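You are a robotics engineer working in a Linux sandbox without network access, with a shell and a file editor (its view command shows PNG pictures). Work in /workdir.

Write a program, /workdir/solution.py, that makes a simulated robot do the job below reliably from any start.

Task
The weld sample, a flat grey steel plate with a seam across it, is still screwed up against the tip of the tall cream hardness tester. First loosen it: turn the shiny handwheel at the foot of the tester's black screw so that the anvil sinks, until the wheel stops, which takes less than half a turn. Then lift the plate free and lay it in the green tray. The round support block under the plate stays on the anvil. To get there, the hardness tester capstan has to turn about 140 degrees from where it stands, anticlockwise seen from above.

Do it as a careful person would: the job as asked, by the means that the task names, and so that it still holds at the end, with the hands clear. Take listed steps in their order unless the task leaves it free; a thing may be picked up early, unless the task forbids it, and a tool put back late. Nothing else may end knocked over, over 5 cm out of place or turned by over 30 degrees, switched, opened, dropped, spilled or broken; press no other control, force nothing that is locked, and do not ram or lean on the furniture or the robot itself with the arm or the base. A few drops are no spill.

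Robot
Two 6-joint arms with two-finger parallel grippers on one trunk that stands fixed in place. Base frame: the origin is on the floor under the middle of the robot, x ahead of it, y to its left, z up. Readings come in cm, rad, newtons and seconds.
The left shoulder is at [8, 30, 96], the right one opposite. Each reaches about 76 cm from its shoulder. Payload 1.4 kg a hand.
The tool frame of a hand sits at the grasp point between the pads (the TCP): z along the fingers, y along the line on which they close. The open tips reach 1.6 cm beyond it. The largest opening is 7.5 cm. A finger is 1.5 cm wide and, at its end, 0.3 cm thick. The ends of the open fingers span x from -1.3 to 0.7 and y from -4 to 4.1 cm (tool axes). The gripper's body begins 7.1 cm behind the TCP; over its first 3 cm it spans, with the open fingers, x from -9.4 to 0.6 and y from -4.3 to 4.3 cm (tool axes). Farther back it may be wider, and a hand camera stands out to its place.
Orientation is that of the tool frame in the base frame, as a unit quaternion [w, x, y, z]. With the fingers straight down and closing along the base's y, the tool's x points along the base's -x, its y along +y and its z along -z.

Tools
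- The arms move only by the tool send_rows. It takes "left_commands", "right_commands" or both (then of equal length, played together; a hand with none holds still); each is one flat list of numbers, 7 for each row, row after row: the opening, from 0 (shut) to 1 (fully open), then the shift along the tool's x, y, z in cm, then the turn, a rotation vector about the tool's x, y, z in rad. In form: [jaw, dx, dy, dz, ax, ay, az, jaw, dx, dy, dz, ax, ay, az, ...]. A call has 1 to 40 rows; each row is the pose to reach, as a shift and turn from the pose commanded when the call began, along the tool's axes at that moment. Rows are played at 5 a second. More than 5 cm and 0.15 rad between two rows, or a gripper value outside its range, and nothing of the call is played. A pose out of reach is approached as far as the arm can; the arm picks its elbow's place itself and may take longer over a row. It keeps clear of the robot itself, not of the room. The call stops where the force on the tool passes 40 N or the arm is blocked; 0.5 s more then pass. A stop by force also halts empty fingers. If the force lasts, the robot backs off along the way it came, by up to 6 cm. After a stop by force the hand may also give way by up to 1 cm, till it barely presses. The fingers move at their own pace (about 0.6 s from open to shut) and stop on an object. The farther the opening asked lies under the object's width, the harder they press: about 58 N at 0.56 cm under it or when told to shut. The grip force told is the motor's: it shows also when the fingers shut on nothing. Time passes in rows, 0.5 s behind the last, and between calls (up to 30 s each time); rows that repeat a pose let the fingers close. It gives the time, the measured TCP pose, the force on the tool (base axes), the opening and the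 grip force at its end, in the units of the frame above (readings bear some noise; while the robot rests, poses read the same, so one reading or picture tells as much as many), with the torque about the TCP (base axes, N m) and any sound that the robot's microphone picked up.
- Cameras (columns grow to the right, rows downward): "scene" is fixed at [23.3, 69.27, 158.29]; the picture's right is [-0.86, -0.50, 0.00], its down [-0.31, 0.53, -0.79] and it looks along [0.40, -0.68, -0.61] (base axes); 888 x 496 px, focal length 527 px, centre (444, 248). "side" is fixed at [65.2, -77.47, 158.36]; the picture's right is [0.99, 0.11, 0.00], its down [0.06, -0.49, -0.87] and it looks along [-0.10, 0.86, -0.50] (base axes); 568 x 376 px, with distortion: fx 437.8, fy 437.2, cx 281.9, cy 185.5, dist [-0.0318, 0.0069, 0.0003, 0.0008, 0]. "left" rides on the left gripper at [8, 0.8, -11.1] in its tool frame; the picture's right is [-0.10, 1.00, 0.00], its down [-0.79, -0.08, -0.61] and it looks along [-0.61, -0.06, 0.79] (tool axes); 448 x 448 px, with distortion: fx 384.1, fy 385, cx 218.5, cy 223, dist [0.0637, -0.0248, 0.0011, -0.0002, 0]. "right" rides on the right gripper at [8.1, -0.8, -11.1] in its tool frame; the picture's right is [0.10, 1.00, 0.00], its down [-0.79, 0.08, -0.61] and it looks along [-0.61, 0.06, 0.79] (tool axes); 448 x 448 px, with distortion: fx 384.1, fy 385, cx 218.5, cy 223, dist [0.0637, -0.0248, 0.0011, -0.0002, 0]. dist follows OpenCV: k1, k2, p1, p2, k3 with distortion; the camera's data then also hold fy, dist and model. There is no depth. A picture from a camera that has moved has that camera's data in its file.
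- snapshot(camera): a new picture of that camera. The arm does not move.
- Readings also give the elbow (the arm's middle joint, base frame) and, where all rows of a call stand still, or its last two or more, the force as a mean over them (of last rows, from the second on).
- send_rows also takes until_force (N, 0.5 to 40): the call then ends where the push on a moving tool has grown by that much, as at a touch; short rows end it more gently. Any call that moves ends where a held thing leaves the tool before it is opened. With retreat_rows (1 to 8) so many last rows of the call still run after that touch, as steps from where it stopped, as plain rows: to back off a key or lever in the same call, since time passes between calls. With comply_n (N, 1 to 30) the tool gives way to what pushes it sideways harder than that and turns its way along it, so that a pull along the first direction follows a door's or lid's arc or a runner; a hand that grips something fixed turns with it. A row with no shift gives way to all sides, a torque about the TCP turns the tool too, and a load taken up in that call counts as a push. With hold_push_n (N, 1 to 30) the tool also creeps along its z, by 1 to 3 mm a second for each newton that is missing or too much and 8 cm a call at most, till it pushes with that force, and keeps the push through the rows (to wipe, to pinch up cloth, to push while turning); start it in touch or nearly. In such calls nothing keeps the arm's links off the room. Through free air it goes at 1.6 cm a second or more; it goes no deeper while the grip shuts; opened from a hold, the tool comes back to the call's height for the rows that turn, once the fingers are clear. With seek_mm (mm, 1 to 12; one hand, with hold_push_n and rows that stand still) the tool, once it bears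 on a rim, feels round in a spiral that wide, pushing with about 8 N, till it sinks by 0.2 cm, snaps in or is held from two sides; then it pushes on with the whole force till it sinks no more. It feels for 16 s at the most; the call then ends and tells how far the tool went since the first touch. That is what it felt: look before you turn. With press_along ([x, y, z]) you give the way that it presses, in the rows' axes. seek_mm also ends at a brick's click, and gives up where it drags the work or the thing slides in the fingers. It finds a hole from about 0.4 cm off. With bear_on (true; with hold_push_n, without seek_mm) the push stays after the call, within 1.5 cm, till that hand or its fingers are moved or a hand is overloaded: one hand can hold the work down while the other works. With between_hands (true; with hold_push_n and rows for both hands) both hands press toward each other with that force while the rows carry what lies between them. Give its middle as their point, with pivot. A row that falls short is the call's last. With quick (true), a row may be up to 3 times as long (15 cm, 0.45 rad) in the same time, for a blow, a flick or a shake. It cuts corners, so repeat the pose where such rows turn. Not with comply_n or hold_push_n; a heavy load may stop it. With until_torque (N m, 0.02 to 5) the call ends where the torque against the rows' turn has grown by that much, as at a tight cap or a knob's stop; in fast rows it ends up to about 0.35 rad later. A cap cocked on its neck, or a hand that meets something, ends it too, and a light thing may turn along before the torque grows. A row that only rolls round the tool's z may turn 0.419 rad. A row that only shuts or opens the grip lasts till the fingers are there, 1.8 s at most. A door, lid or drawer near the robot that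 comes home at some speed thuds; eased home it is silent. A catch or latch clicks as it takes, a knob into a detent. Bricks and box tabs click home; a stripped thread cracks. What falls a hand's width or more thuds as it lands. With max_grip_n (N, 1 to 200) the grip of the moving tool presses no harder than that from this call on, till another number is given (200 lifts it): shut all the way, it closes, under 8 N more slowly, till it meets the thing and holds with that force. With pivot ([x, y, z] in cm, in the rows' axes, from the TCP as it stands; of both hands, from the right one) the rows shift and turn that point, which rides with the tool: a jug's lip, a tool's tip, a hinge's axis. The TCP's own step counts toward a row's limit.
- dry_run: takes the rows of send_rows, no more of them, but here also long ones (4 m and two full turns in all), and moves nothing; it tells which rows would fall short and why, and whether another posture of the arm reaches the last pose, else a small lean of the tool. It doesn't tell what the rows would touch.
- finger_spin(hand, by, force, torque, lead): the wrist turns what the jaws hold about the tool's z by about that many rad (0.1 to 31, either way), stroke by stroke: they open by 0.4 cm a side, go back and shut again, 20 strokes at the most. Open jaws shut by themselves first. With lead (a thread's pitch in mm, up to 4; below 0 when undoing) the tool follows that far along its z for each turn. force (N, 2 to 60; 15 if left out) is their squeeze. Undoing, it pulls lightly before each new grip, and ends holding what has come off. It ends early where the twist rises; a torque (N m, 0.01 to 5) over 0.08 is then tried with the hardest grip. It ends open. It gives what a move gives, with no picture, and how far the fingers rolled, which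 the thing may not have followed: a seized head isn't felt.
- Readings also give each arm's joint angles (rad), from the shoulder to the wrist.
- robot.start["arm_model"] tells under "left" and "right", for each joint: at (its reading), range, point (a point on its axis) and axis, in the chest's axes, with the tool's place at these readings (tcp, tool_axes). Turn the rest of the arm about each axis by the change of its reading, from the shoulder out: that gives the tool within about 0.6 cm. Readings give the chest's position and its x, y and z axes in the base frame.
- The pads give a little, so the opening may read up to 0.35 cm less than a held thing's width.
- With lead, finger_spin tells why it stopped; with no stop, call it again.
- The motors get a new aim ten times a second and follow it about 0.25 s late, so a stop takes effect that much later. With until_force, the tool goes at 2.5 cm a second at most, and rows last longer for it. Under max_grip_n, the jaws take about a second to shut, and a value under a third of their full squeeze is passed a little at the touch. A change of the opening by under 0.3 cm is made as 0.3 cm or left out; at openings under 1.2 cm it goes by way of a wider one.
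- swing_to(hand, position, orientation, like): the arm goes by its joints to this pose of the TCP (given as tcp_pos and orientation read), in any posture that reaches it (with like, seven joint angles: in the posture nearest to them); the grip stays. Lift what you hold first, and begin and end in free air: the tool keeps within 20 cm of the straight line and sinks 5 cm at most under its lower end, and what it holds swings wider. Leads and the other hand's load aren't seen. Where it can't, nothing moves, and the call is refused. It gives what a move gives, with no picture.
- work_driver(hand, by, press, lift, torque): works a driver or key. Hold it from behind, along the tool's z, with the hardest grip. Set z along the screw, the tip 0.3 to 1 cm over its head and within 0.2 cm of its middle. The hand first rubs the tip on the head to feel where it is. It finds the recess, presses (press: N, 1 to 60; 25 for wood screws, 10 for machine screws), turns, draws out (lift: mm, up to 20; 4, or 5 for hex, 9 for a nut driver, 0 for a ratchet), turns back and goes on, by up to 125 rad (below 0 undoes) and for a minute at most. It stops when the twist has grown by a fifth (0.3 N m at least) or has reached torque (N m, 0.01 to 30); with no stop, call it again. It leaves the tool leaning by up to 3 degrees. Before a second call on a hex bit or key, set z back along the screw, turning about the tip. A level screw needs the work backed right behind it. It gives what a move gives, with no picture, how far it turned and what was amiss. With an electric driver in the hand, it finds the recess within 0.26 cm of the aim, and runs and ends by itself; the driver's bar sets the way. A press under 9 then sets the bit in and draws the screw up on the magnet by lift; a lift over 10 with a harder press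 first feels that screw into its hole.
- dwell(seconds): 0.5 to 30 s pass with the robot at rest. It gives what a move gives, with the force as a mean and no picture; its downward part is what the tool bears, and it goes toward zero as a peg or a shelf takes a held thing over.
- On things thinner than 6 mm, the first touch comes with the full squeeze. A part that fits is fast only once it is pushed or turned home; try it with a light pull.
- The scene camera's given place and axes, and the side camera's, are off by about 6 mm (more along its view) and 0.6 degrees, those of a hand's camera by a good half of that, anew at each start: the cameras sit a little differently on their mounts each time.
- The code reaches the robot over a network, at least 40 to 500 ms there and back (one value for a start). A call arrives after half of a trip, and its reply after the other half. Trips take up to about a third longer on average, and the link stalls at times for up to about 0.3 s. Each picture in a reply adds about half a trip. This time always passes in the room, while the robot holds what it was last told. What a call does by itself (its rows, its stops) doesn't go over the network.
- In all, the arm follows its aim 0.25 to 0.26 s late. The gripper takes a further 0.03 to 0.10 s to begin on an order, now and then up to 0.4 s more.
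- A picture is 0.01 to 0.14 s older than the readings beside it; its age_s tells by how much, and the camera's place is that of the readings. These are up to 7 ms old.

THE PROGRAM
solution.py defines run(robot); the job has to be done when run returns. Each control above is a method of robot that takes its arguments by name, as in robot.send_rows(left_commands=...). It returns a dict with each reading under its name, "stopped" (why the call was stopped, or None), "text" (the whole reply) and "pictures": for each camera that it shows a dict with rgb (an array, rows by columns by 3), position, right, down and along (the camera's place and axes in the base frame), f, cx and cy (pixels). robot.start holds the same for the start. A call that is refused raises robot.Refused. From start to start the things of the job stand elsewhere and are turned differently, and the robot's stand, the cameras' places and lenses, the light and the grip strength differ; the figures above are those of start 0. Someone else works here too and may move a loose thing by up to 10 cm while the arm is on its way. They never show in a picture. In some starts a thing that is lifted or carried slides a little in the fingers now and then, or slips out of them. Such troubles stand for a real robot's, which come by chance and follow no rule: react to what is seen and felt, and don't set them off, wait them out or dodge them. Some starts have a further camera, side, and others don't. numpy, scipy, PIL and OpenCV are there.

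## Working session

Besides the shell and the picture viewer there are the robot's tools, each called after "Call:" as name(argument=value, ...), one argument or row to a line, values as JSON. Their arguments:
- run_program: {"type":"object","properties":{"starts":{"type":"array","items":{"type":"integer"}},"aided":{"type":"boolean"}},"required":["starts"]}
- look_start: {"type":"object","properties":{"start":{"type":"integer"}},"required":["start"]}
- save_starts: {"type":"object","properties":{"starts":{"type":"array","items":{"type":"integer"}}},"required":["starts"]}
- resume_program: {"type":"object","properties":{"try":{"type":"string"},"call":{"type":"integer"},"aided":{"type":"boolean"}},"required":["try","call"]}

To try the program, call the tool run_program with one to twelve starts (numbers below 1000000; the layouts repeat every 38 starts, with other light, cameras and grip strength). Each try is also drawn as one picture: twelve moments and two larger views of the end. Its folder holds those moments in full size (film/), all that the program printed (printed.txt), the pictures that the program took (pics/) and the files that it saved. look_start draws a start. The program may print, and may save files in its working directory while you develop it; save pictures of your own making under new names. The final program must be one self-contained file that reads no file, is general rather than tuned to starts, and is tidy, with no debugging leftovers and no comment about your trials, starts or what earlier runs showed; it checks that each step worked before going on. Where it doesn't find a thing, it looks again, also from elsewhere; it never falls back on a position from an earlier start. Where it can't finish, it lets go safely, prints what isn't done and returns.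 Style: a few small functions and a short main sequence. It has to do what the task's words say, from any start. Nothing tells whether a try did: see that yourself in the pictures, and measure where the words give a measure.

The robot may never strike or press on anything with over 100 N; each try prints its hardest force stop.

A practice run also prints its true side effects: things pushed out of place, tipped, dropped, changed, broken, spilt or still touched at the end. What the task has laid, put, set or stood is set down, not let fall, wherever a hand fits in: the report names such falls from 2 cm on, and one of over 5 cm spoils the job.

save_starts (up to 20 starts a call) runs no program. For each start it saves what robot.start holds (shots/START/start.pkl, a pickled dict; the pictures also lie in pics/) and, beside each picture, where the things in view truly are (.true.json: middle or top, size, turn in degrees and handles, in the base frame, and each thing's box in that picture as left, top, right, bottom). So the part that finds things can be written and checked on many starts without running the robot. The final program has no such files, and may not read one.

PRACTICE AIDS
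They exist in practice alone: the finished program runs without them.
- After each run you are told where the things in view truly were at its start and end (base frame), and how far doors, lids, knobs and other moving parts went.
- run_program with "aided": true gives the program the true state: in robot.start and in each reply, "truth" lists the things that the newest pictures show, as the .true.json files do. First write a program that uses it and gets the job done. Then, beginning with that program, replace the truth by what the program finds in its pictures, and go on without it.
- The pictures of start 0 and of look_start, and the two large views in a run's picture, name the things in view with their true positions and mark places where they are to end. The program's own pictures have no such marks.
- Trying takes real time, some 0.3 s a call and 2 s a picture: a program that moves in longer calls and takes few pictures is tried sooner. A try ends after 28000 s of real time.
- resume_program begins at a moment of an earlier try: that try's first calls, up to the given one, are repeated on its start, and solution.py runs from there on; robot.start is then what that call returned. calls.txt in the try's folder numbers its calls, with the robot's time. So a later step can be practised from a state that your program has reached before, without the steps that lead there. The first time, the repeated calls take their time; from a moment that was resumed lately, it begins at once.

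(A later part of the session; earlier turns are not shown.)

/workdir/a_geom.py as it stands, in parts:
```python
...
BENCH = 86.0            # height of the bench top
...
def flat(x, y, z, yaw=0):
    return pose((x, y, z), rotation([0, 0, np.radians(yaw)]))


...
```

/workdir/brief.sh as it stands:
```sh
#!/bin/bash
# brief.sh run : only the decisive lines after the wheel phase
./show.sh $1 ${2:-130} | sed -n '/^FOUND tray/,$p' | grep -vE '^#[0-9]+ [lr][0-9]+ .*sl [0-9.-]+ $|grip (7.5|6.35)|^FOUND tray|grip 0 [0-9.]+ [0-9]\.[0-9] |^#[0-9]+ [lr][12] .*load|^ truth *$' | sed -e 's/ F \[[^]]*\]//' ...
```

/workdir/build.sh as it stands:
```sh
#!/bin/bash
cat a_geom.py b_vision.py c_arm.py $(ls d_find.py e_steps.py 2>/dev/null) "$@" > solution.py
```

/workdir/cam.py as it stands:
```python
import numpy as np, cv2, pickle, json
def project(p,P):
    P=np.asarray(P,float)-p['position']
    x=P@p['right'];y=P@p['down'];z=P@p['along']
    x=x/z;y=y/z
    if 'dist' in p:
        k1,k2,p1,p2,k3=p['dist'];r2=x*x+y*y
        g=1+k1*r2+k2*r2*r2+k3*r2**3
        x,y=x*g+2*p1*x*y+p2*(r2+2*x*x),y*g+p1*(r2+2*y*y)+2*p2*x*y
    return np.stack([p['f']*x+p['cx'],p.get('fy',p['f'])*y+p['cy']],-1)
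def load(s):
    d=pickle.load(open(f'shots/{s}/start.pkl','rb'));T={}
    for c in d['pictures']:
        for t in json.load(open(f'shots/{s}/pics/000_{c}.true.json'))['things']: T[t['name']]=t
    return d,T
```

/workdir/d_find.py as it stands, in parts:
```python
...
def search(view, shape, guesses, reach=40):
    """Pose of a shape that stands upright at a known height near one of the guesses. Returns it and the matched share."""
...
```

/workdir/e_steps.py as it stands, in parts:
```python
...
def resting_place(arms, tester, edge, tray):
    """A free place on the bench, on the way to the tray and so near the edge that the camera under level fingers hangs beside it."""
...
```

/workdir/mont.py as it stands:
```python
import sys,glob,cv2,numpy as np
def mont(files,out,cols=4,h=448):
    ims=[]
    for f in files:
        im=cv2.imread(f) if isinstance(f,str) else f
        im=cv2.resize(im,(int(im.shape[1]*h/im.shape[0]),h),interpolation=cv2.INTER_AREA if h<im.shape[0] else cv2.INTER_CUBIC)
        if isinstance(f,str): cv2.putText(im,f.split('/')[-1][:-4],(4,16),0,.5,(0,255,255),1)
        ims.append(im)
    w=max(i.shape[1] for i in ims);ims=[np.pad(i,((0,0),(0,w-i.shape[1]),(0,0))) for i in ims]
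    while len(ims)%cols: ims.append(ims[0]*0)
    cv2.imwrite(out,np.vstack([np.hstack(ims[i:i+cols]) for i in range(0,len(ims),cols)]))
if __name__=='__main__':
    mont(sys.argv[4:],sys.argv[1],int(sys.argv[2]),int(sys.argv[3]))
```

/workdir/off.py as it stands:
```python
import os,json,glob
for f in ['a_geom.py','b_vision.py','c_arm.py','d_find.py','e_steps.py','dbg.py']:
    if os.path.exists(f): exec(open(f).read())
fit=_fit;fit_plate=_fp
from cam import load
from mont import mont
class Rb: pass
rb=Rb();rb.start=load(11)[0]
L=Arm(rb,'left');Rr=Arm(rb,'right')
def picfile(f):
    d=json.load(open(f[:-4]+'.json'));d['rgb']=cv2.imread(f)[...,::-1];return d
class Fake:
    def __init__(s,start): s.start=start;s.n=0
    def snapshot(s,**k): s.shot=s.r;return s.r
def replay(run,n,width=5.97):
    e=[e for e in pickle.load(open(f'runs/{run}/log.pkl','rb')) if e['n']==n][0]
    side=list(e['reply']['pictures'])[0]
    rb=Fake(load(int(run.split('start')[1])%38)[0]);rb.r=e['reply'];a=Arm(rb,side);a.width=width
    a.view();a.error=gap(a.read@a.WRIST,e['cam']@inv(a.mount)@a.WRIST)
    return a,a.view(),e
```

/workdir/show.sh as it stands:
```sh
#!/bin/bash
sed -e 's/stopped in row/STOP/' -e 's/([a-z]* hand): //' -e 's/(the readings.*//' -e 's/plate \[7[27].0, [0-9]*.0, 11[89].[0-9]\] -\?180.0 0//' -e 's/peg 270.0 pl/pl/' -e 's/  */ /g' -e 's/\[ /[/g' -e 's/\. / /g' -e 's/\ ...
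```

```bash
cd /workdir; for s in 0 44; do echo "--- $s"; ./brief.sh 023_start$s 130; done; for d in runs/023_*; do echo $d $(grep -E '^(PEG|edge)' $d/printed.txt | sed 's/PEG//;s/true/t/' | tr '\n' ';') $(grep -oE 'fit [0-9.]+' $d/printed.txt | cut -d' ' -f2 | sort | head -2) $(grep -oE 'spot tray [0-9.]+' $d/printed.txt); done
```

```text
--- 0
PLAN 8 left 45 [57.7 23.4] 1
#34 fit 0.76 [-1.8 -2 1.7] [-3.7 -1.7 1.7]
#37 fit 0.63 [0.3 0.2 0.4] [-0.2 -0.3 -0.1]
#44 grip 0 5.97 58.0 
 truth plate [57.5, 23.2, 88.6] 178.0 19
 spot tray 0.37 [61.4 -6.4] -24
PLAN 4 left 45 [58.5 23.4] 0
#55 fit 0.92 [-0.4 0.3 0.4] [-1.9 -2.3 1.6]
#58 fit 0.14 [1.4 6 1.2] [0.7 -0.3 -0.6]
 spot plate 67 0.33 [70 7.7] -3
 spot plate 65 0.17 [63.5 7.4] -89
 spot plate 63 0.14 [51.1 -18 ] -31
 spot plate 74 0.20 [75.9 4.7] -82
 spot plate 72 0.70 [59 34] 2
FOUND plate [59 34] 2 truth plate [58.3, 32.6, 86.8] 178.0 0
 spot tray 0.39 [61.3 -6.5] -24
PLAN 4 left 45 [59 34] 2
#80 fit 0.90 [0 -0.8 0.3] [-1.1 -2 -0.5]
#83 fit 0.79 [-0.1 -0.2 0.1] [-0.2 -0.6 0.1]
#88 grip 0 5.98 57.9 
#89 l34 [52.6 -2.7 99.4] [-23 43 -0] e [0.4 -0.3 1.2] lag 5.6 w 5.98 sl 0.98 load 6.1
#90 match 0.95 [0.7 0 ] 0.0 truth plate [52.8, -2.8, 97.7] 153.0 2
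sight True [-0.5 0.4 -0.2] [2 0.8 -3.4]
#91 l26 [60 -5.5 88.4] [-24 44 -1] e [0.6 -0 1 ] lag 2.1 w 5.98 sl 0.64 load -0.7
 truth plate [60.6, -6.1, 87.2] 156.0 0
 truth plate [60.7, -6.2, 87.2] 156.0 0
#106 l1 [61.5 -7 94.5] [-26 37 -3] e [1.4 -1.2 4.1] lag 0.0 w 4.7 sl 0.50 STOP 1 (left): LOST; 
 truth plate [60.5, -6.0, 87.2] 156.0 0
#112 match 0.89 [-1 2.2] 3.6 truth plate [60.5, -6.0, 87.2] 156.0 0
 truth plate [60.5, -6.0, 87.2] 156.0 0
 
--- 44
PLAN -1 right 60 [53.2 -3.6] -1
#34 fit 0.76 [-0.3 1 -0.1] [-2 1.5 1.6]
#37 fit 0.62 [0.5 -0.1 0.2] [-0.2 -1.5 -0.7]
#44 grip 0 5.96 56.0 
 truth plate [52.1, -6.9, 87.5] 180.0 7
PLAN 0 right 60 [54.9 -4 ] -1
#56 fit 0.31 [-2.7 -2.3 0.2] [1 -1.8 0.1]
 spot plate 65 0.74 [52.4 -5.9] -1
FOUND plate [52.4 -5.9] -1 truth plate [52.0, -6.9, 86.8] 179.0 0
PLAN 0 right 60 [52.4 -5.9] -1
#71 fit 0.83 [-0.3 -0.3 0.4] [1 -2 0]
#75 fit 0.85 [0.1 -0.2 -0 ] [0 -0.3 -0.2]
#81 grip 0 5.98 56.3 
#82 r29 [50.3 -34 98 ] [-1 45 -0] e [0.4 -0.3 -0.2] lag 6.1 w 5.98 sl 1.65 load 8.3
#83 match 0.95 [-1.6 -1.7] -2.4 truth plate [50.6, -34.5, 96.9] 179.0 14
sight True [1.3 1.5 -0.3] [-0 0.5 0.9]
#84 r25 [58.1 -33.8 88.1] [-3 59 -3] e [0.5 -0.1 0.4] lag 1.5 w 5.98 sl 1.25 load -1.0
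 truth plate [57.2, -35.8, 87.2] 179.0 0
 truth plate [57.3, -36.0, 87.2] 179.0 0
#100 match 0.85 [0 0] 8.1 truth plate [57.3, -36.0, 87.2] 180.0 0
 truth plate [57.3, -36.0, 87.2] 180.0 0
 
runs/023_start0 edge [ 0.3 1. 27.4]; 129 t 129.6; 203 t 199.5; 275 t 270.0; 0.14 0.46
runs/023_start38 edge [ 0.6 0. 27.6]; 130 t 129.6; 199 t 200.8; 269 t 269.9; 0.50 0.50
runs/023_start40 edge [ 0.5 0. 27.6]; 129 t 129.6; 197 t 197.6; 269 t 270.0; 0.50 0.51
runs/023_start41 edge [ 0.5 0. 27.4]; 130 t 129.6; 203 t 202.8; 274 t 270.0; 0.50 0.51
runs/023_start42 edge [ 0.6 0. 26.2]; 129 t 129.6; 198 t 199.6; 269 t 270.0; 0.49 0.51
runs/023_start44 edge [ 0.5 -1. 28.8]; 130 t 129.6; 199 t 198.2; 270 t 270.0; 0.31 0.53
runs/023_start45 edge [ 0.4 0. 28. ]; 129 t 129.6; 201 t 201.8; 267 t 270.0; 0.47 0.49
runs/023_start46 edge [ 0.4 0. 28.8]; 130 t 129.6; 209 t 209.0; 269 t 270.0; 0.46 0.50
```

View /workdir/runs/023_start42/film.png

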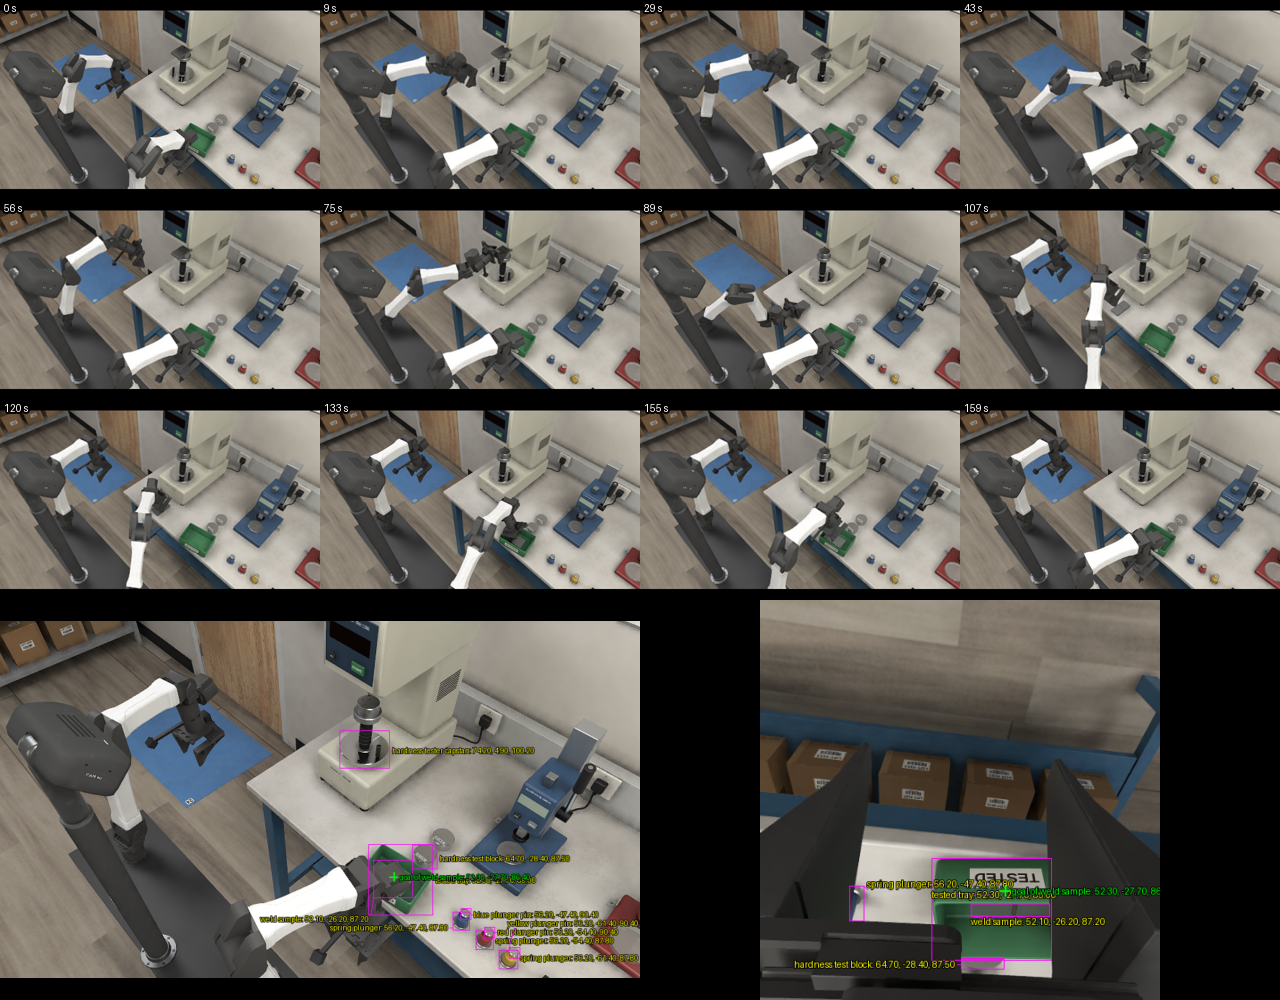

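```bash
cd /workdir && cat > t30.py <<'EOF'
exec(open('off.py').read())
import sys,time
plan=_plan
for tx,ty in eval(sys.argv[1]):
    tester=flat(tx,ty,0);print('tester',tx,ty)
    for dy in (-14,-20,-27,-35,-50):
        row=[]
        for dx in (-22.5,-17.3):
            for yaw in (0,30,60,90,-60,-30):
                tray=flat(tx+dx,ty+dy,BENCH,yaw)
                try:
                    p=resting_place([L,Rr],tester,28.2,tray);w=plan([L,Rr],[(0,p)],tray);row.append('%s%2d'%(w.arm.side[0],w.cost))
                except Unfinished: row.append('---')
            row.append('|')
        print('  y %3d'%(ty+dy),*row,flush=True)
EOF
(OMP_NUM_THREADS=1 timeout 560 python t30.py "[(74.2,5),(74.2,25)]" > o1.txt & OMP_NUM_THREADS=1 timeout 560 python t30.py "[(79.2,20),(79.2,25),(79.2,10)]" > o2.txt; wait); cat o1.txt o2.txt
```

```text
tester 74.2 5
  y  -9 r 1 r 4 r 4 r 3 l 3 l 1 | r 1 r 4 r 4 r 7 l 7 l 4 |
  y -15 r 0 r 1 r 1 r 1 r 1 r 1 | r 0 r 1 r 1 r 7 r 7 r 1 |
  y -22 r 0 r 0 r 0 r 0 r 0 r 0 | r 0 r 0 r 0 r 5 r 0 r 0 |
  y -30 r 0 r 0 r 0 r 0 r 0 r 0 | r 0 r 0 r 0 r 8 r 0 r 0 |
tester 79.2 20
  y   6 l 0 l 3 l17 l 7 l 0 l 0 | l 3 l12 l28 l20 l 4 l 3 |
  y   0 l 1 l12 l25 l10 l 1 l 1 | l 7 l21 l37 l24 l 7 l 4 |
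  y  -7 l 7 l24 l31 l15 l 4 l 3 | l15 l33 r53 l30 l13 l10 |
  y -15 r 1 r 4 r 4 r 5 r10 r 4 | r 1 r 4 r 4 r20 r21 r 4 |
```

```bash
cd /workdir && python - <<'EOF'
import glob,re,json
for d in sorted(glob.glob('runs/02[0-9]_*')):
    t=open(d+'/printed.txt').read()
    tx=float(re.search(r'FOUND tester \[ ?([\d.]+)',t).group(1));tx=74.2 if tx<76.7 else 79.2
    a=t[t.index('PLAN'):];p=re.search(r'PLAN.*?\[ *([-\d.]+) +([-\d.]+)',a);m=re.search(r'plate \[([-\d.]+), ([-\d.]+), (8[\d.]+)\] \S+ (\d+)',a)
    side=bool(glob.glob(d+'/pics/000_side*') or glob.glob(f'shots/{int(d.split("start")[1])}/pics/*side.png'))
    print(d[5:].replace('start',''),'edge %.1f'%(float(m.group(1))-tx+28.2),'dy %.1f'%(float(m.group(2))-float(p.group(2))),'z',m.group(3),'S' if side else '-',end=' | ')
EOF
echo; for s in $(seq 0 19); do python - <<EOF
import json,glob
f=glob.glob('shots/$s/pics/*scene.true.json')[0];d=json.load(open(f));d=d if isinstance(d,list) else list(d.values())[0]
o={t['name']:t for t in d}
print($s,o['weld sample']['centre'][:2],o['tested tray']['centre'][:2],o['tested tray']['yaw'],'S' if glob.glob('shots/$s/pics/*side.png') else '-',end=' | ')
EOF
done
```

```text
020_10 edge 5.2 dy -0.5 z 87.2 S | 020_11 edge 5.4 dy 0.4 z 87.9 S | 020_2 edge 6.8 dy 2.0 z 87.4 S | 020_5 edge 5.6 dy -1.2 z 87.7 S | 020_6 edge 6.5 dy -1.3 z 87.4 S | 020_7 edge 6.5 dy 1.5 z 86.8 S | 020_8 edge -0.2 dy 0.5 z 87.6 S | 020_9 edge 5.6 dy -1.7 z 86.8 S | 021_12 edge 7.5 dy 0.9 z 87.5 S | 021_13 edge 5.4 dy -2.0 z 86.8 S | 021_14 edge 9.2 dy 0.0 z 86.8 S | 021_15 edge 7.4 dy 0.3 z 87.4 S | 021_5 edge 5.3 dy -1.0 z 87.8 S | 021_9 edge 5.6 dy -1.7 z 87.2 S | 022_0 edge 6.6 dy -0.5 z 88.5 S | 022_14 edge 10.4 dy 15.4 z 86.8 S | 022_16 edge 7.7 dy -0.5 z 87.8 S | 022_17 edge 8.1 dy 1.2 z 87.3 S | 022_18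 edge 8.8 dy -0.5 z 87.4 S | 022_19 edge 7.5 dy 0.3 z 87.6 S | 022_3 edge 5.4 dy 0.9 z 87.7 S | 022_4 edge 7.0 dy -0.3 z 87.1 S | 023_0 edge 6.5 dy -0.2 z 88.6 S | 023_38 edge 5.9 dy -1.0 z 87.4 S | 023_40 edge 6.0 dy -0.1 z 87.6 S | 023_41 edge 6.2 dy 0.5 z 87.7 S | 023_42 edge 8.2 dy 1.9 z 87.9 S | 023_44 edge 1.1 dy -3.3 z 87.5 S | 023_45 edge 6.8 dy 0.0 z 86.8 S | 023_46 edge 4.5 dy 1.9 z 86.8 S | Traceback (most recent call last):
  File "<stdin>", line 3, in <module>
TypeError: 'float' object is not iterable
Traceback (most recent call last):
  File "<stdin>", line 3, in <module>
TypeError: 'float' object is not iterable
Traceback (most recent call last):
  File "<stdin>", line 3, in <module>
TypeError: 'float' object is not iterable
Traceback (most recent call last):
  File "<stdin>", line 3, in <module>
TypeError: 'float' object is not iterable
Traceback (most recent call last):
  File "<stdin>", line 3, in <module>
TypeError: 'float' object is not iterable
Traceback (most recent call last):
  File "<stdin>", line 3, in <module>
TypeError: 'float' object is not iterable
Traceback (most recent call last):
  File "<stdin>", line 3, in <module>
TypeError: 'float' object is not iterable
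Traceback (most recent call last):
  File "<stdin>", line 3, in <module>
TypeError: 'float' object is not iterable
Traceback (most recent call last):
  File "<stdin>", line 3, in <module>
TypeError: 'float' object is not iterable
Traceback (most recent call last):
  File "<stdin>", line 3, in <module>
TypeError: 'float' object is not iterable
Traceback (most recent call last):
  File "<stdin>", line 3, in <module>
TypeError: 'float' object is not iterable
Traceback (most recent call last):
  File "<stdin>", line 3, in <module>
TypeError: 'float' object is not iterable
Traceback (most recent call last):
  File "<stdin>", line 3, in <module>
TypeError: 'float' object is not iterable
Traceback (most recent call last):
  File "<stdin>", line 3, in <module>
TypeError: 'float' object is not iterable
Traceback (most recent call last):
  File "<stdin>", line 3, in <module>
TypeError: 'float' object is not iterable
Traceback (most recent call last):
  File "<stdin>", line 3, in <module>
TypeError: 'float' object is not iterable
Traceback (most recent call last):
  File "<stdin>", line 3, in <module>
TypeError: 'float' object is not iterable
Traceback (most recent call last):
  File "<stdin>", line 3, in <module>
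TypeError: 'float' object is not iterable
Traceback (most recent call last):
  File "<stdin>", line 3, in <module>
TypeError: 'float' object is not iterable
Traceback (most recent call last):
  File "<stdin>", line 3, in <module>
TypeError: 'float' object is not iterable
```

```bash
cd /workdir && grep -h "FOUND tester" runs/02[0-3]_*/printed.txt | cut -c14-32 | tr '\n' ' '; echo; for d in runs/02[0-3]_*; do [ -z "$(ls $d/pics | grep side)" ] && echo noside $d; done; python - <<'EOF'
import glob,os
print([d[6:] for d in glob.glob('shots/*') if not glob.glob(d+'/pics/*side.png')], len(glob.glob('shots/*')))
from cam import load
for s in range(20):
    st=load(s);t=st[1]
    if s==0: print(type(t), str(t)[:300])
EOF
ls runs/023_start44/pics | head -5
```

```text
[74.7 20.8] 0    tr [73.8  4.3] 1    tr [71.7  3. ] 2    tr [79.6 21.5] 1    tr [73.9  5.8] 1    tr [73.2  3.2] 0    tr [76.9 14.4] 0    tr [79.7 21.1] 1    tr [79.1 19. ] -3    t [81.8 26.9] 1    tr [79.8 19.8] 0    tr [78.3 19.8] 3    tr [79.6 21.5] 1    tr [79.7 21.1] 1    tr [80.  19.8] -2    t [79.8 19.8] 0    tr [73.3  5.4] -2    t [79.  18.2] -4    t [75.7  5.7] -1    t [74.   4.9] -1    t [75.2 23.5] -2    t [73.5  4.8] 2    tr [80.  19.8] -2    t [79.3 20.2] 0    tr [75.   5.4] 0    tr [73.5 24.1] -1    t [71.9  2.9] 1    tr [77.  8.] 1    trut [75.9  4.8] 2    tr [74.9 12.7] -2    t 
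[] 20
<class 'dict'> {'hardness tester capstan': {'name': 'hardness tester capstan', 'centre': [79.1, 20.1, 100.2], 'handles': [[75.8, 24.2, 103.4]], 'moves': 'turns', 'axis': [0.0, 0.0, -1.0], 'pivot': [79.2, 20.0, 99.0], 'now': 140.4, 'shut_open': [0.0, 1260.0], 'box': [350, 172, 410, 217]}, 'weld sample': {'name': 'w
000_left.json
000_left.png
000_right.json
000_right.png
000_scene.json
```

```bash
cd /workdir && cat > noside.py <<'EOF'

_run2=run
def run(robot):
    robot.start['pictures'].pop('side',None)
    _run2(robot)
EOF
./build.sh dbg.py noside.py && python -c "import solution"
```

```text
(no output)
```

Call:
run_program(
  starts=[0,39,43,47,48,49],
  aided=true,
)

```text
start 0: the program ran to its end; ended at 318 s after 154 calls; force stops 1, the hardest at 40 N; side effects: none; picture: runs/024_start0/film.png
truly, at the start (base frame, cm): hardness tester capstan middle [79.1, 20.1, 100.2], turned to 140.4 degrees (shut 0.0, open 1260.0); weld sample middle [77.0, 20.0, 119.2], turned -180.0 degrees; tested tray inside top [59.8, -6.0, 86.4], turned -23.0 degrees; spring plunger middle [65.8, -33.0, 87.8], turned -90.0 degrees; yellow plunger pin middle [65.8, -33.0, 90.4], slid to -0.0 (shut 0.0, open 1.8); spring plunger middle [65.8, -26.0, 87.8], turned -90.0 degrees; red plunger pin middle [65.8, -26.0, 90.4], slid to -0.0 (shut 0.0, open 1.8); spring plunger middle [65.8, -19.0, 87.8], turned -90.0 degrees; blue plunger pin middle [65.8, -19.0, 90.4], slid to -0.0 (shut 0.0, open 1.8); tested tray middle [59.8, -6.0, 89.0], turned -23.0 degrees; rubber test block middle [61.2, -57.0, 87.2], turned -90.0 degrees; rubber test block middle [61.2, -64.5, 87.2], turned -90.0 degrees; hardness tester anvil middle [79.2, 20.0,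 108.3], slid to 0.39 (shut 0.0, open 3.5)
truly, at the end (base frame, cm): hardness tester capstan middle [79.2, 19.9, 100.2], turned to -0.0 degrees (shut 0.0, open 1260.0); weld sample middle [62.6, -8.6, 87.2], turned 158.0 degrees; tested tray inside top [62.6, -8.2, 86.4], turned -20.0 degrees; yellow plunger pin middle [65.8, -33.0, 90.4], slid to -0.0 (shut 0.0, open 1.8); spring plunger middle [65.8, -33.0, 87.8], turned -90.0 degrees; red plunger pin middle [65.8, -26.0, 90.4], slid to -0.0 (shut 0.0, open 1.8); spring plunger middle [65.8, -26.0, 87.8], turned -90.0 degrees; rubber test block middle [61.2, -57.0, 87.2], turned -90.0 degrees; blue plunger pin middle [65.8, -19.0, 90.4], slid to -0.0 (shut 0.0, open 1.8); spring plunger middle [65.8, -19.0, 87.8], turned -90.0 degrees; rubber test block middle [61.2, -64.5, 87.2], turned -90.0 degrees; tested tray middle [62.6, -8.2, 89.0], turned -20.0 degrees
truly, parts that move: hardness tester capstan turns from 0 (shut) to 1260 (open) degrees: 140.4 at the start, -0 to 140.4 on the way, -0 at the end; yellow plunger pin slides from 0 (shut) to 18 (open) mm: -0 at the start, -0 to -0 on the way, -0 at the end; red plunger pin slides from 0 (shut) to 18 (open) mm: -0 at the start, -0 to -0 on the way, -0 at the end; blue plunger pin slides from 0 (shut) to 18 (open) mm: -0 at the start, -0 to -0 on the way, -0 at the end; hardness tester anvil slides from 0 (shut) to 35 (open) mm: 3.9 at the start, -0 to 3.9 on the way, -0 at the end; hardness tester indenter slides from 0 (shut) to 6 (open) mm: -0 at the start, -0 to -0 on the way, -0 at the end; hardness tester power button slides from 0 (shut) to 3 (open) mm: -0 at the start, -0 to -0 on the way, -0 at the end; hardness tester start button slides from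 0 (shut) to 3 (open) mm: -0 at the start, -0 to -0 on the way, -0 at the end

start 39: the program ran to its end; ended at 174 s after 84 calls; force stops 1, the hardest at 40 N; side effects: none; picture: runs/024_start39/film.png
truly, at the start (base frame, cm): hardness tester capstan middle [74.1, 5.1, 100.2], turned to 140.4 degrees (shut 0.0, open 1260.0); weld sample middle [72.0, 5.0, 119.2], turned -180.0 degrees; tested tray inside top [56.9, -39.2, 86.4], turned 179.0 degrees; tested tray middle [56.9, -39.2, 89.0], turned 179.0 degrees; hardness test block middle [64.7, -30.0, 87.5], turned -90.0 degrees; spring plunger middle [56.2, -49.0, 87.8], turned -90.0 degrees; blue plunger pin middle [56.2, -49.0, 90.4], slid to -0.0 (shut 0.0, open 1.8); spring plunger middle [56.2, -56.0, 87.8], turned -90.0 degrees; red plunger pin middle [56.2, -56.0, 90.4], slid to -0.0 (shut 0.0, open 1.8); hardness test block middle [73.2, -30.0, 87.5], turned -90.0 degrees; spring plunger middle [56.2, -63.0, 87.8], turned -90.0 degrees; yellow plunger pin middle [56.2, -63.0, 90.4], slid to -0.0 (shut 0.0, open 1.8)
truly, at the end (base frame, cm): hardness tester capstan middle [74.2, 4.9, 100.2], turned to -0.0 degrees (shut 0.0, open 1260.0); weld sample middle [56.9, -38.9, 87.2], turned 179.0 degrees; tested tray inside top [56.9, -39.1, 86.4], turned 178.0 degrees; tested tray middle [56.9, -39.1, 89.0], turned 178.0 degrees; blue plunger pin middle [56.2, -49.0, 90.4], slid to -0.0 (shut 0.0, open 1.8); spring plunger middle [56.2, -49.0, 87.8], turned -90.0 degrees; red plunger pin middle [56.2, -56.0, 90.4], slid to -0.0 (shut 0.0, open 1.8); spring plunger middle [56.2, -56.0, 87.8], turned -90.0 degrees; hardness test block middle [64.7, -30.0, 87.5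], turned -90.0 degrees; yellow plunger pin middle [56.2, -63.0, 90.4], slid to -0.0 (shut 0.0, open 1.8); spring plunger middle [56.2, -63.0, 87.8], turned -90.0 degrees; hardness test block middle [73.2, -30.0, 87.5], turned -90.0 degrees
truly, parts that move: hardness tester capstan turns from 0 (shut) to 1260 (open) degrees: 140.4 at the start, -0 to 140.4 on the way, -0 at the end; blue plunger pin slides from 0 (shut) to 18 (open) mm: -0 at the start, -0 to -0 on the way, -0 at the end; red plunger pin slides from 0 (shut) to 18 (open) mm: -0 at the start, -0 to -0 on the way, -0 at the end; yellow plunger pin slides from 0 (shut) to 18 (open) mm: -0 at the start, -0 to -0 on the way, -0 at the end; hardness tester anvil slides from 0 (shut) to 35 (open) mm: 3.9 at the start, -0 to 3.9 on the way, -0 at the end; hardness tester power button slides from 0 (shut) to 3 (open) mm: -0 at the start, -0 to -0 on the way, -0 at the end; hardness tester start button slides from 0 (shut) to 3 (open) mm: -0 at the start, -0 to -0 on the way, -0 at the end; hardness tester indenter slides from 0 (shut) to 6 (open) mm: -0 at the start, -0 to -0 on the way, -0 at the end

start 43: the program ran to its end; ended at 185 s after 86 calls; force stops 0; side effects: none; picture: runs/024_start43/film.png
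truly, at the start (base frame, cm): hardness tester capstan middle [79.1, 20.1, 100.2], turned to 140.4 degrees (shut 0.0, open 1260.0); weld sample middle [77.0, 20.0, 119.2], turned -180.0 degrees; tested tray inside top [56.1, -13.7, 86.4], turned 90.0 degrees; spring plunger middle [61.2, -28.9, 87.8], turned -90.0 degrees; blue plunger pin middle [61.2, -28.9, 90.4], slid to -0.0 (shut 0.0, open 1.8); spring plunger middle [61.2, -35.9, 87.8], turned -90.0 degrees; red plunger pin middle [61.2, -35.9, 90.4], slid to -0.0 (shut 0.0, open 1.8); tested tray middle [56.1, -13.7, 89.0], turned 90.0 degrees; spring plunger middle [61.2, -42.9, 87.8], turned -90.0 degrees; yellow plunger pin middle [61.2, -42.9, 90.4], slid to -0.0 (shut 0.0, open 1.8); hardness test block middle [69.7, -9.9, 87.5], turned -90.0 degrees; hardness test block middle [78.2, -9.9, 87.5], turned -90.0 degrees
truly, at the end (base frame, cm): hardness tester capstan middle [79.2, 19.9, 100.2], turned to -0.0 degrees (shut 0.0, open 1260.0); weld sample middle [56.7, -14.0, 87.2], turned -91.0 degrees; tested tray inside top [56.3, -13.8, 86.4], turned 92.0 degrees; red plunger pin middle [61.2, -35.9, 90.4], slid to -0.0 (shut 0.0, open 1.8); yellow plunger pin middle [61.2, -42.9, 90.4], slid to -0.0 (shut 0.0, open 1.8); blue plunger pin middle [61.2, -28.9, 90.4], slid to -0.0 (shut 0.0, open 1.8); spring plunger middle [61.2, -35.9, 87.8], turned -90.0 degrees; spring plunger middle [61.2, -42.9, 87.8], turned -90.0 degrees; spring plunger middle [61.2, -28.9, 87.8], turned -90.0 degrees; tested tray middle [56.3, -13.8, 89.0], turned 92.0 degrees; rubber test block middle [61.2, -57.0, 87.2], turned -90.0 degrees
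truly, parts that move: hardness tester capstan turns from 0 (shut) to 1260 (open) degrees: 140.4 at the start, -0 to 140.4 on the way, -0 at the end; blue plunger pin slides from 0 (shut) to 18 (open) mm: -0 at the start, -0 to -0 on the way, -0 at the end; red plunger pin slides from 0 (shut) to 18 (open) mm: -0 at the start, -0 to -0 on the way, -0 at the end; yellow plunger pin slides from 0 (shut) to 18 (open) mm: -0 at the start, -0 to -0 on the way, -0 at the end; hardness tester anvil slides from 0 (shut) to 35 (open) mm: 3.9 at the start, -0 to 3.9 on the way, -0 at the end; hardness tester indenter slides from 0 (shut) to 6 (open) mm: -0 at the start, -0 to -0 on the way, -0 at the end; hardness tester power button slides from 0 (shut) to 3 (open) mm: -0 at the start, -0 to -0 on the way, -0 at the end; hardness tester start button slides from 0 (shut) to 3 (open) mm: -0 at the start, -0 to -0 on the way, -0 at the end

start 47: the program ran to its end; ended at 150 s after 84 calls; force stops 0; side effects: none; picture: runs/024_start47/film.png
truly, at the start (base frame, cm): hardness tester capstan middle [79.1, 20.1, 100.2], turned to 140.4 degrees (shut 0.0, open 1260.0); weld sample middle [77.0, 20.0, 119.2], turned -180.0 degrees; tested tray inside top [61.9, -26.9, 86.4], turned 179.0 degrees; tested tray middle [61.9, -26.9, 89.0], turned 179.0 degrees; spring plunger middle [61.2, -36.7, 87.8], turned -90.0 degrees; blue plunger pin middle [61.2, -36.7, 90.4], slid to -0.0 (shut 0.0, open 1.8); spring plunger middle [61.2, -43.7, 87.8], turned -90.0 degrees; red plunger pin middle [61.2, -43.7, 90.4], slid to -0.0 (shut 0.0, open 1.8); spring plunger middle [61.2, -50.7, 87.8], turned -90.0 degrees; yellow plunger pin middle [61.2, -50.7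, 90.4], slid to -0.0 (shut 0.0, open 1.8); hardness test block middle [69.7, -17.7, 87.5], turned -90.0 degrees; rubber test block middle [61.2, -57.0, 87.2], turned -90.0 degrees; hardness test block middle [78.2, -17.7, 87.5], turned -90.0 degrees; rubber test block middle [61.2, -64.5, 87.2], turned -90.0 degrees
truly, at the end (base frame, cm): hardness tester capstan middle [79.2, 19.9, 100.2], turned to -0.0 degrees (shut 0.0, open 1260.0); weld sample middle [61.5, -27.1, 87.2], turned 178.0 degrees; tested tray inside top [61.9, -26.9, 86.4], turned 179.0 degrees; blue plunger pin middle [61.2, -36.7, 90.4], slid to -0.0 (shut 0.0, open 1.8); red plunger pin middle [61.2, -43.7, 90.4], slid to -0.0 (shut 0.0, open 1.8); spring plunger middle [61.2, -36.7, 87.8], turned -90.0 degrees; spring plunger middle [61.2, -43.7, 87.8], turned -90.0 degrees; tested tray middle [61.9, -26.9, 89.0], turned 179.0 degrees; yellow plunger pin middle [61.2, -50.7, 90.4], slid to -0.0 (shut 0.0, open 1.8); spring plunger middle [61.2, -50.7, 87.8], turned -90.0 degrees; rubber test block middle [61.2, -57.0, 87.2], turned -90.0 degrees; rubber test block middle [61.2, -64.5, 87.2], turned -90.0 degrees; hardness test block middle [69.7, -17.7, 87.5], turned -90.0 degrees
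truly, parts that move: hardness tester capstan turns from 0 (shut) to 1260 (open) degrees: 140.4 at the start, -0 to 140.4 on the way, -0 at the end; blue plunger pin slides from 0 (shut) to 18 (open) mm: -0 at the start, -0 to -0 on the way, -0 at the end; red plunger pin slides from 0 (shut) to 18 (open) mm: -0 at the start, -0 to -0 on the way, -0 at the end; yellow plunger pin slides from 0 (shut) to 18 (open) mm: -0 at the start, -0 to -0 on the way, -0 at the end; hardness tester anvil slides from 0 (shut) to 35 (open) mm: 3.9 at the start, -0 to 3.9 on the way, -0 at the end; hardness tester indenter slides from 0 (shut) to 6 (open) mm: -0 at the start, -0 to -0 on the way, -0 at the end; hardness tester power button slides from 0 (shut) to 3 (open) mm: -0 at the start, -0 to -0 on the way, -0 at the end; hardness tester start button slides from 0 (shut) to 3 (open) mm: -0 at the start, -0 to -0 on the way, -0 at the end

start 48: the program ran to its end; ended at 189 s after 88 calls; force stops 0; side effects: none; picture: runs/024_start48/film.png
truly, at the start (base frame, cm): hardness tester capstan middle [74.1, 20.1, 100.2], turned to 140.4 degrees (shut 0.0, open 1260.0); weld sample middle [72.0, 20.0, 119.2], turned -180.0 degrees; tested tray inside top [53.6, -15.9, 86.4], turned 87.0 degrees; spring plunger middle [56.2, -27.6, 87.8], turned -90.0 degrees; blue plunger pin middle [56.2, -27.6, 90.4], slid to -0.0 (shut 0.0, open 1.8); spring plunger middle [56.2, -34.6, 87.8], turned -90.0 degrees; red plunger pin middle [56.2, -34.6, 90.4], slid to -0.0 (shut 0.0, open 1.8); spring plunger middle [56.2, -41.6, 87.8], turned -90.0 degrees; tested tray middle [53.6, -15.9, 89.0], turned 87.0 degrees; yellow plunger pin middle [56.2, -41.6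, 90.4], slid to -0.0 (shut 0.0, open 1.8); hardness test block middle [64.7, -8.6, 87.5], turned -90.0 degrees; hardness test block middle [73.2, -8.6, 87.5], turned -90.0 degrees; hardness tester anvil middle [74.2, 20.0, 108.3], slid to 0.39 (shut 0.0, open 3.5); spring tester power button middle [78.4, -27.8, 107.5], slid to -0.0 (shut 0.0, open 0.3); spring tester zero button middle [78.4, -32.0, 107.8], slid to -0.0 (shut 0.0, open 0.3)
truly, at the end (base frame, cm): hardness tester capstan middle [74.2, 19.9, 100.2], turned to -0.0 degrees (shut 0.0, open 1260.0); weld sample middle [54.1, -15.2, 87.2], turned -99.0 degrees; tested tray inside top [53.2, -16.1, 86.4], turned 85.0 degrees; red plunger pin middle [56.2, -34.6, 90.4], slid to -0.0 (shut 0.0, open 1.8); yellow plunger pin middle [56.2, -41.6, 90.4], slid to -0.0 (shut 0.0, open 1.8); spring plunger middle [56.2, -34.6, 87.8], turned -90.0 degrees; blue plunger pin middle [56.2, -27.6, 90.4], slid to -0.0 (shut 0.0, open 1.8); spring plunger middle [56.2, -41.6, 87.8], turned -90.0 degrees; spring plunger middle [56.2, -27.6, 87.8], turned -90.0 degrees; tested tray middle [53.2, -16.1, 89.0], turned 85.0 degrees; rubber test block middle [56.2, -57.0, 87.2], turned -90.0 degrees; rubber test block middle [56.2, -64.5, 87.2], turned -90.0 degrees; hardness tester anvil middle [74.2, 20.0, 107.9], slid to -0.0 (shut 0.0, open 3.5); hardness test block middle [64.7, -8.6, 87.5], turned -90.0 degrees; rubber test block middle [56.2, -72.0, 87.2], turned -90.0 degrees
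truly, parts that move: hardness tester capstan turns from 0 (shut) to 1260 (open) degrees: 140.4 at the start, -0 to 140.4 on the way, -0 at the end; blue plunger pin slides from 0 (shut) to 18 (open) mm: -0 at the start, -0 to -0 on the way, -0 at the end; red plunger pin slides from 0 (shut) to 18 (open) mm: -0 at the start, -0 to -0 on the way, -0 at the end; yellow plunger pin slides from 0 (shut) to 18 (open) mm: -0 at the start, -0 to -0 on the way, -0 at the end; hardness tester anvil slides from 0 (shut) to 35 (open) mm: 3.9 at the start, -0 to 3.9 on the way, -0 at the end; spring tester power button slides from 0 (shut) to 3 (open) mm: -0 at the start, -0 to -0 on the way, -0 at the end; spring tester zero button slides from 0 (shut) to 3 (open) mm: -0 at the start, -0 to -0 on the way, -0 at the end; hardness tester indenter slides from 0 (shut) to 6 (open) mm: -0 at the start, -0 to -0 on the way, -0 at the end

start 49: the program ran to its end; ended at 225 s after 109 calls; force stops 0; side effects: none; picture: runs/024_start49/film.png
truly, at the start (base frame, cm): hardness tester capstan middle [74.1, 5.1, 100.2], turned to 140.4 degrees (shut 0.0, open 1260.0); weld sample middle [72.0, 5.0, 119.2], turned -180.0 degrees; tested tray inside top [55.1, -22.4, 86.4], turned 91.0 degrees; tested tray middle [55.1, -22.4, 89.0], turned 91.0 degrees; spring plunger middle [61.5, -34.0, 87.8], turned -90.0 degrees; blue plunger pin middle [61.5, -34.0, 90.4], slid to -0.0 (shut 0.0, open 1.8); spring plunger middle [61.5, -41.0, 87.8], turned -90.0 degrees; red plunger pin middle [61.5, -41.0, 90.4], slid to -0.0 (shut 0.0, open 1.8); spring plunger middle [61.5, -48.0, 87.8], turned -90.0 degrees; hardness test block middle [70.0, -15.0, 87.5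], turned -90.0 degrees; hardness test block middle [78.5, -15.0, 87.5], turned -90.0 degrees; spring tester power button middle [78.4, -42.8, 107.5], slid to -0.0 (shut 0.0, open 0.3)
truly, at the end (base frame, cm): hardness tester capstan middle [74.2, 4.9, 100.2], turned to -0.0 degrees (shut 0.0, open 1260.0); weld sample middle [54.6, -22.3, 87.2], turned -89.0 degrees; tested tray inside top [55.1, -22.4, 86.4], turned 91.0 degrees; tested tray middle [55.1, -22.4, 89.0], turned 91.0 degrees; blue plunger pin middle [61.5, -34.0, 90.4], slid to -0.0 (shut 0.0, open 1.8); red plunger pin middle [61.5, -41.0, 90.4], slid to -0.0 (shut 0.0, open 1.8); spring plunger middle [61.5, -34.0, 87.8], turned -90.0 degrees; spring plunger middle [61.5, -41.0, 87.8], turned -90.0 degrees; spring plunger middle [61.5, -48.0, 87.8], turned -90.0 degrees; hardness test block middle [70.0, -15.0, 87.5], turned -90.0 degrees
truly, parts that move: hardness tester capstan turns from 0 (shut) to 1260 (open) degrees: 140.4 at the start, -0 to 140.4 on the way, -0 at the end; blue plunger pin slides from 0 (shut) to 18 (open) mm: -0 at the start, -0 to -0 on the way, -0 at the end; red plunger pin slides from 0 (shut) to 18 (open) mm: -0 at the start, -0 to -0 on the way, -0 at the end; spring tester power button slides from 0 (shut) to 3 (open) mm: -0 at the start, -0 to -0 on the way, -0 at the end; hardness tester anvil slides from 0 (shut) to 35 (open) mm: 3.9 at the start, -0 to 3.9 on the way, -0 at the end; hardness tester indenter slides from 0 (shut) to 6 (open) mm: -0 at the start, -0 to -0 on the way, -0 at the end; hardness tester power button slides from 0 (shut) to 3 (open) mm: -0 at the start, -0 to -0 on the way, -0 at the end; hardness tester start button slides from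 0 (shut) to 3 (open) mm: -0 at the start, -0 to -0 on the way, -0 at the end
```

```bash
cd /workdir; ./show.sh 024_start0 150 | tail -42; ./show.sh 023_start0 130 | tail -24; grep -h "spot tray\|FOUND tray" runs/024_start{39,43,47,48,49}/printed.txt | sed 's/truth.*tray/T/' | cut -c1-70
```

```text
#116 l14 [33.8 36.4 103.5] [14 84 14] e [-0 0.1 0.2] lag 0.3 F [-6 -2 -4] w 7.5 sl 1.20 
 spot plate 115 0.45 [59.2 21.7] 13
 spot plate 113 0.82 [59.5 22.4] 8
FOUND plate [59.5 22.4] 8 truth plate [58.5, 21.3, 86.8] -177.0 0 tray [62.7, -9.0] -17.0
FOUND tray [64.3 -9.5] -18 truth plate [58.5, 21.3, 86.8] -177.0 0 tray [62.7, -9.0] -17.0
PLAN 22 left 45 [59.5 22.4] 8
#118 l9 [48.2 20.7 101.4] [8 46 0] e [-0.2 -0.2 -0.2] lag 0.6 F [1 0 3] w 7.5 sl 1.46 
#119 l4 [51.7 21.6 93.9] [8 46 1] e [-0.3 0.2 -0.2] lag 0.7 F [-3 1 2] w 7.5 sl 1.56 
#120 fit 0.89 [-0.3 -0.7 0.4] [-1.8 -2.8 0.1]
#121 l3 [55.7 22 89.3] [9 46 1] e [-0.5 0.1 -0.6] lag 0.6 F [-7 2 -0] w 7.5 sl 1.57 
#123 fit 0.73 [0.1 -0.3 0.1] [-0.6 -0.8 -0.2]
#127 l9 [58.2 22.2 87.9] [8 44 0] e [-0.1 -0 1.7] lag 2.7 F [-9 -0 11] w 7.49 sl 1.52 
#128 grip 0 5.98 58.4 
#129 l30 [56.3 -7.2 99.1] [-20 41 -2] e [0 -0.4 0.9] lag 6.7 F [-3 4 -8] w 5.98 sl 0.57 load 6.8
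#130 match 0.94 [-3.3 0 ] 0.0 truth plate [56.7, -7.5, 97.5] 157.0 3 tray [62.7, -9.0] -17.0
sight False [4.4 -1.1 -0.3] [0.1 1.1 -3.4]
#131 l6 [56.3 -7.2 98.2] [-19 44 -1] e [0.1 -0.4 0 ] lag 7.3 F [9 -8 -5] w 5.98 sl 0.84 load 7.8
#132 match 0.98 [3.4 0 ] -3.0 truth plate [52.3, -6.3, 96.7] 161.0 2 tray [62.7, -9.0] -17.0
sight False [-3.6 0.4 -0.2] [2.3 -1.8 0.8]
#133 l5 [56.6 -6.9 99 ] [-19 44 -1] e [0.3 -0.1 0.7] lag 6.4 F [-3 3 -9] w 5.98 sl 0.53 load 6.5
#134 match 0.98 [0 0] -2.1 truth plate [56.1, -6.7, 97.9] 160.0 1 tray [62.7, -9.0] -17.0
sight True [0.3 -0.4 -0.1] [0.8 -0.6 0.5]
#135 l25 [63.9 -9.8 90.1] [-22 34 -3] e [0.5 -0.6 2.7] lag 3.7 F [-7 4 4] w 5.98 sl 0.62 load -1.2
 truth plate [63.4, -8.8, 90.0] 159.0 11 tray [62.8, -8.9] -18.0
#137 grip 0 6.03 5.9 
#138 l2 [63 -9.3 88.4] [-21 38 -2] e [-0.5 0.3 -0.6] lag 3.1 F [-6 4 -4] w 6.02 sl 0.61 load 2.2
#139 l1 [63 -9.2 88.5] [-21 38 -2] e [-0.4 0.4 -0.6] lag 3.9 F [-12 9 -5] w 6.02 sl 0.59 load 4.1
#140 l1 [63.1 -9.6 88.6] [-21 37 -2] e [-0.3 0 -0.4] lag 4.3 F [10 -9 -1] w 6.03 sl 0.60 load 4.2
#141 l1 [63.4 -9.5 88.9] [-21 36 -3] e [-0 0.1 -0.2] lag 5.4 F [15 -11 -4] w 6.03 sl 0.60 load 4.6
#142 l1 [63.4 -9.7 89.1] [-21 36 -3] e [0 -0.1 0.1] lag 6.2 F [1 -1 -4] w 6.0 sl 0.60 load 4.9
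 truth plate [62.6, -8.6, 87.2] 158.0 0 tray [62.7, -8.2] -20.0
#144 grip 6.35 6.1 0.0 
#145 grip 0 0.0 31.3 
 truth plate [62.6, -8.6, 87.2] 158.0 0 tray [62.6, -8.2] -20.0
#147 grip 6.35 6.33 0.1 
#148 l5 [65.1 -10.9 97.9] [-22 26 -5] e [0.1 0.1 -0.1] lag 1.4 F [-1 1 -3] w 6.33 sl 0.51 
#149 grip 7.5 7.5 0.0 
#150 l9 [48.7 1.5 101.2] [-36 68 -1] e [-0 0.1 0.2] lag 0.5 F [3 -3 1] w 7.5 sl 0.43 
#151 match 0.87 [-1.8 3.6] 0.0 truth plate [62.6, -8.6, 87.2] 158.0 0 tray [62.6, -8.2] -20.0
#152 l16 [33.5 36.2 103.3] [20 85 20] e [-0.3 -0.1 0 ] lag 0.4 F [0 0 -2] w 7.5 sl 1.21 
 truth plate [62.6, -8.6, 87.2] 158.0 0 tray [62.6, -8.2] -20.0
 
 truth plate [60.6, -6.1, 87.2] 156.0 0 tray [59.8, -5.8] -24.0
#93 grip 0 6.01 5.8 
#94 l2 [59.6 -5.2 88.7] [-24 46 -0] e [-0.3 0.3 -0.6] lag 2.8 F [-7 5 -6] w 6.0 sl 0.57 load 3.2
#95 l1 [59.6 -5.4 88.8] [-24 45 -0] e [-0.3 0.2 -0.6] lag 3.2 F [7 -6 -1] w 6.0 sl 0.57 load 4.5
#96 l1 [59.7 -5.2 88.8] [-24 45 -1] e [-0.2 0.3 -0.5] lag 4.2 F [0 -1 -3] w 6.0 sl 0.58 load 5.3
#97 l1 [59.7 -5.5 89 ] [-24 45 -1] e [-0.3 0 -0.4] lag 5.1 F [9 -8 -4] w 6.0 sl 0.59 load 5.7
#98 l1 [59.9 -5.4 89 ] [-24 44 -1] e [-0 0.2 -0.4] lag 6.1 F [-2 -0 -7] w 6.0 sl 0.59 load 6.2
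#99 l1 [60.1 -5.8 89.3] [-24 43 -1] e [0.2 -0.2 -0.1] lag 6.7 F [5 -4 -7] w 6.0 sl 0.59 load 6.2
 truth plate [60.7, -6.2, 87.2] 156.0 0 tray [59.8, -5.8] -24.0
#101 grip 6.35 6.14 0.1 
#102 grip 0 6.0 5.6 
#103 l1 [59.5 -5.1 89.4] [-24 46 -0] e [-0.6 0.7 -1 ] lag 3.0 F [-5 4 -3] w 6.0 sl 0.54 load 3.8
#104 l1 [59.6 -5.5 89.5] [-24 46 -0] e [-0.5 0.3 -1 ] lag 3.7 F [-13 10 -6] w 6.0 sl 0.55 load 4.6
#105 l1 [59.9 -5.3 89.5] [-24 45 -0] e [-0.2 0.5 -1 ] lag 4.6 F [-11 7 -8] w 6.0 sl 0.56 load 4.5
#106 l1 [61.5 -7 94.5] [-26 37 -3] e [1.4 -1.2 4.1] lag 0.0 F [5 -4 0] w 4.7 sl 0.50 STOP 1 (left): the held thing left the tool; 
 truth plate [60.5, -6.0, 87.2] 156.0 0 tray [59.8, -5.8] -24.0
#108 grip 6.35 6.4 0.1 
#109 l4 [61.5 -6.9 96.9] [-26 32 -3] e [-0 0.2 -1.1] lag 0.4 F [3 -3 0] w 6.4 sl 0.64 
#110 grip 7.5 7.5 0.1 
#111 l8 [46.3 3.9 101.3] [-36 67 -1] e [0.3 -0 0.3] lag 0.6 F [8 -5 2] w 7.5 sl 0.65 
#112 match 0.89 [-1 2.2] 3.6 truth plate [60.5, -6.0, 87.2] 156.0 0 tray [59.8, -5.8] -24.0
#113 l15 [33.9 36.6 103.4] [8 83 9] e [0 0.3 0.2] lag 0.3 F [-1 -1 -1] w 7.5 sl 1.22 
 truth plate [60.5, -6.0, 87.2] 156.0 0 tray [59.8, -5.8] -24.0
 
FOUND tray [ 57.6 -37.5] 1    T [56.9, -39.2] 179.0
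FOUND tray [ 57.6 -37.5] 1    T [56.9, -39.2] 179.0
FOUND tray [ 55.9 -14.7] -90    T [56.1, -13.7] 90.0
FOUND tray [ 55.9 -14.7] -90    T [56.1, -13.7] 90.0
FOUND tray [ 60.6 -26.5] -2    T [61.9, -26.9] 179.0
FOUND tray [ 60.6 -26.5] -2    T [61.9, -26.9] 179.0
FOUND tray [ 54.3 -16. ] -92    T [53.6, -15.9] 87.0
FOUND tray [ 54.3 -16. ] -92    T [53.6, -15.9] 87.0
FOUND tray [ 54.8 -21.4] 91    T [55.1, -22.4] 91.0
FOUND tray [ 54.8 -21.4] -89    T [55.1, -22.4] 91.0
FOUND tray [ 54.8 -21.4] -89    T [55.1, -22.4] 91.0
```

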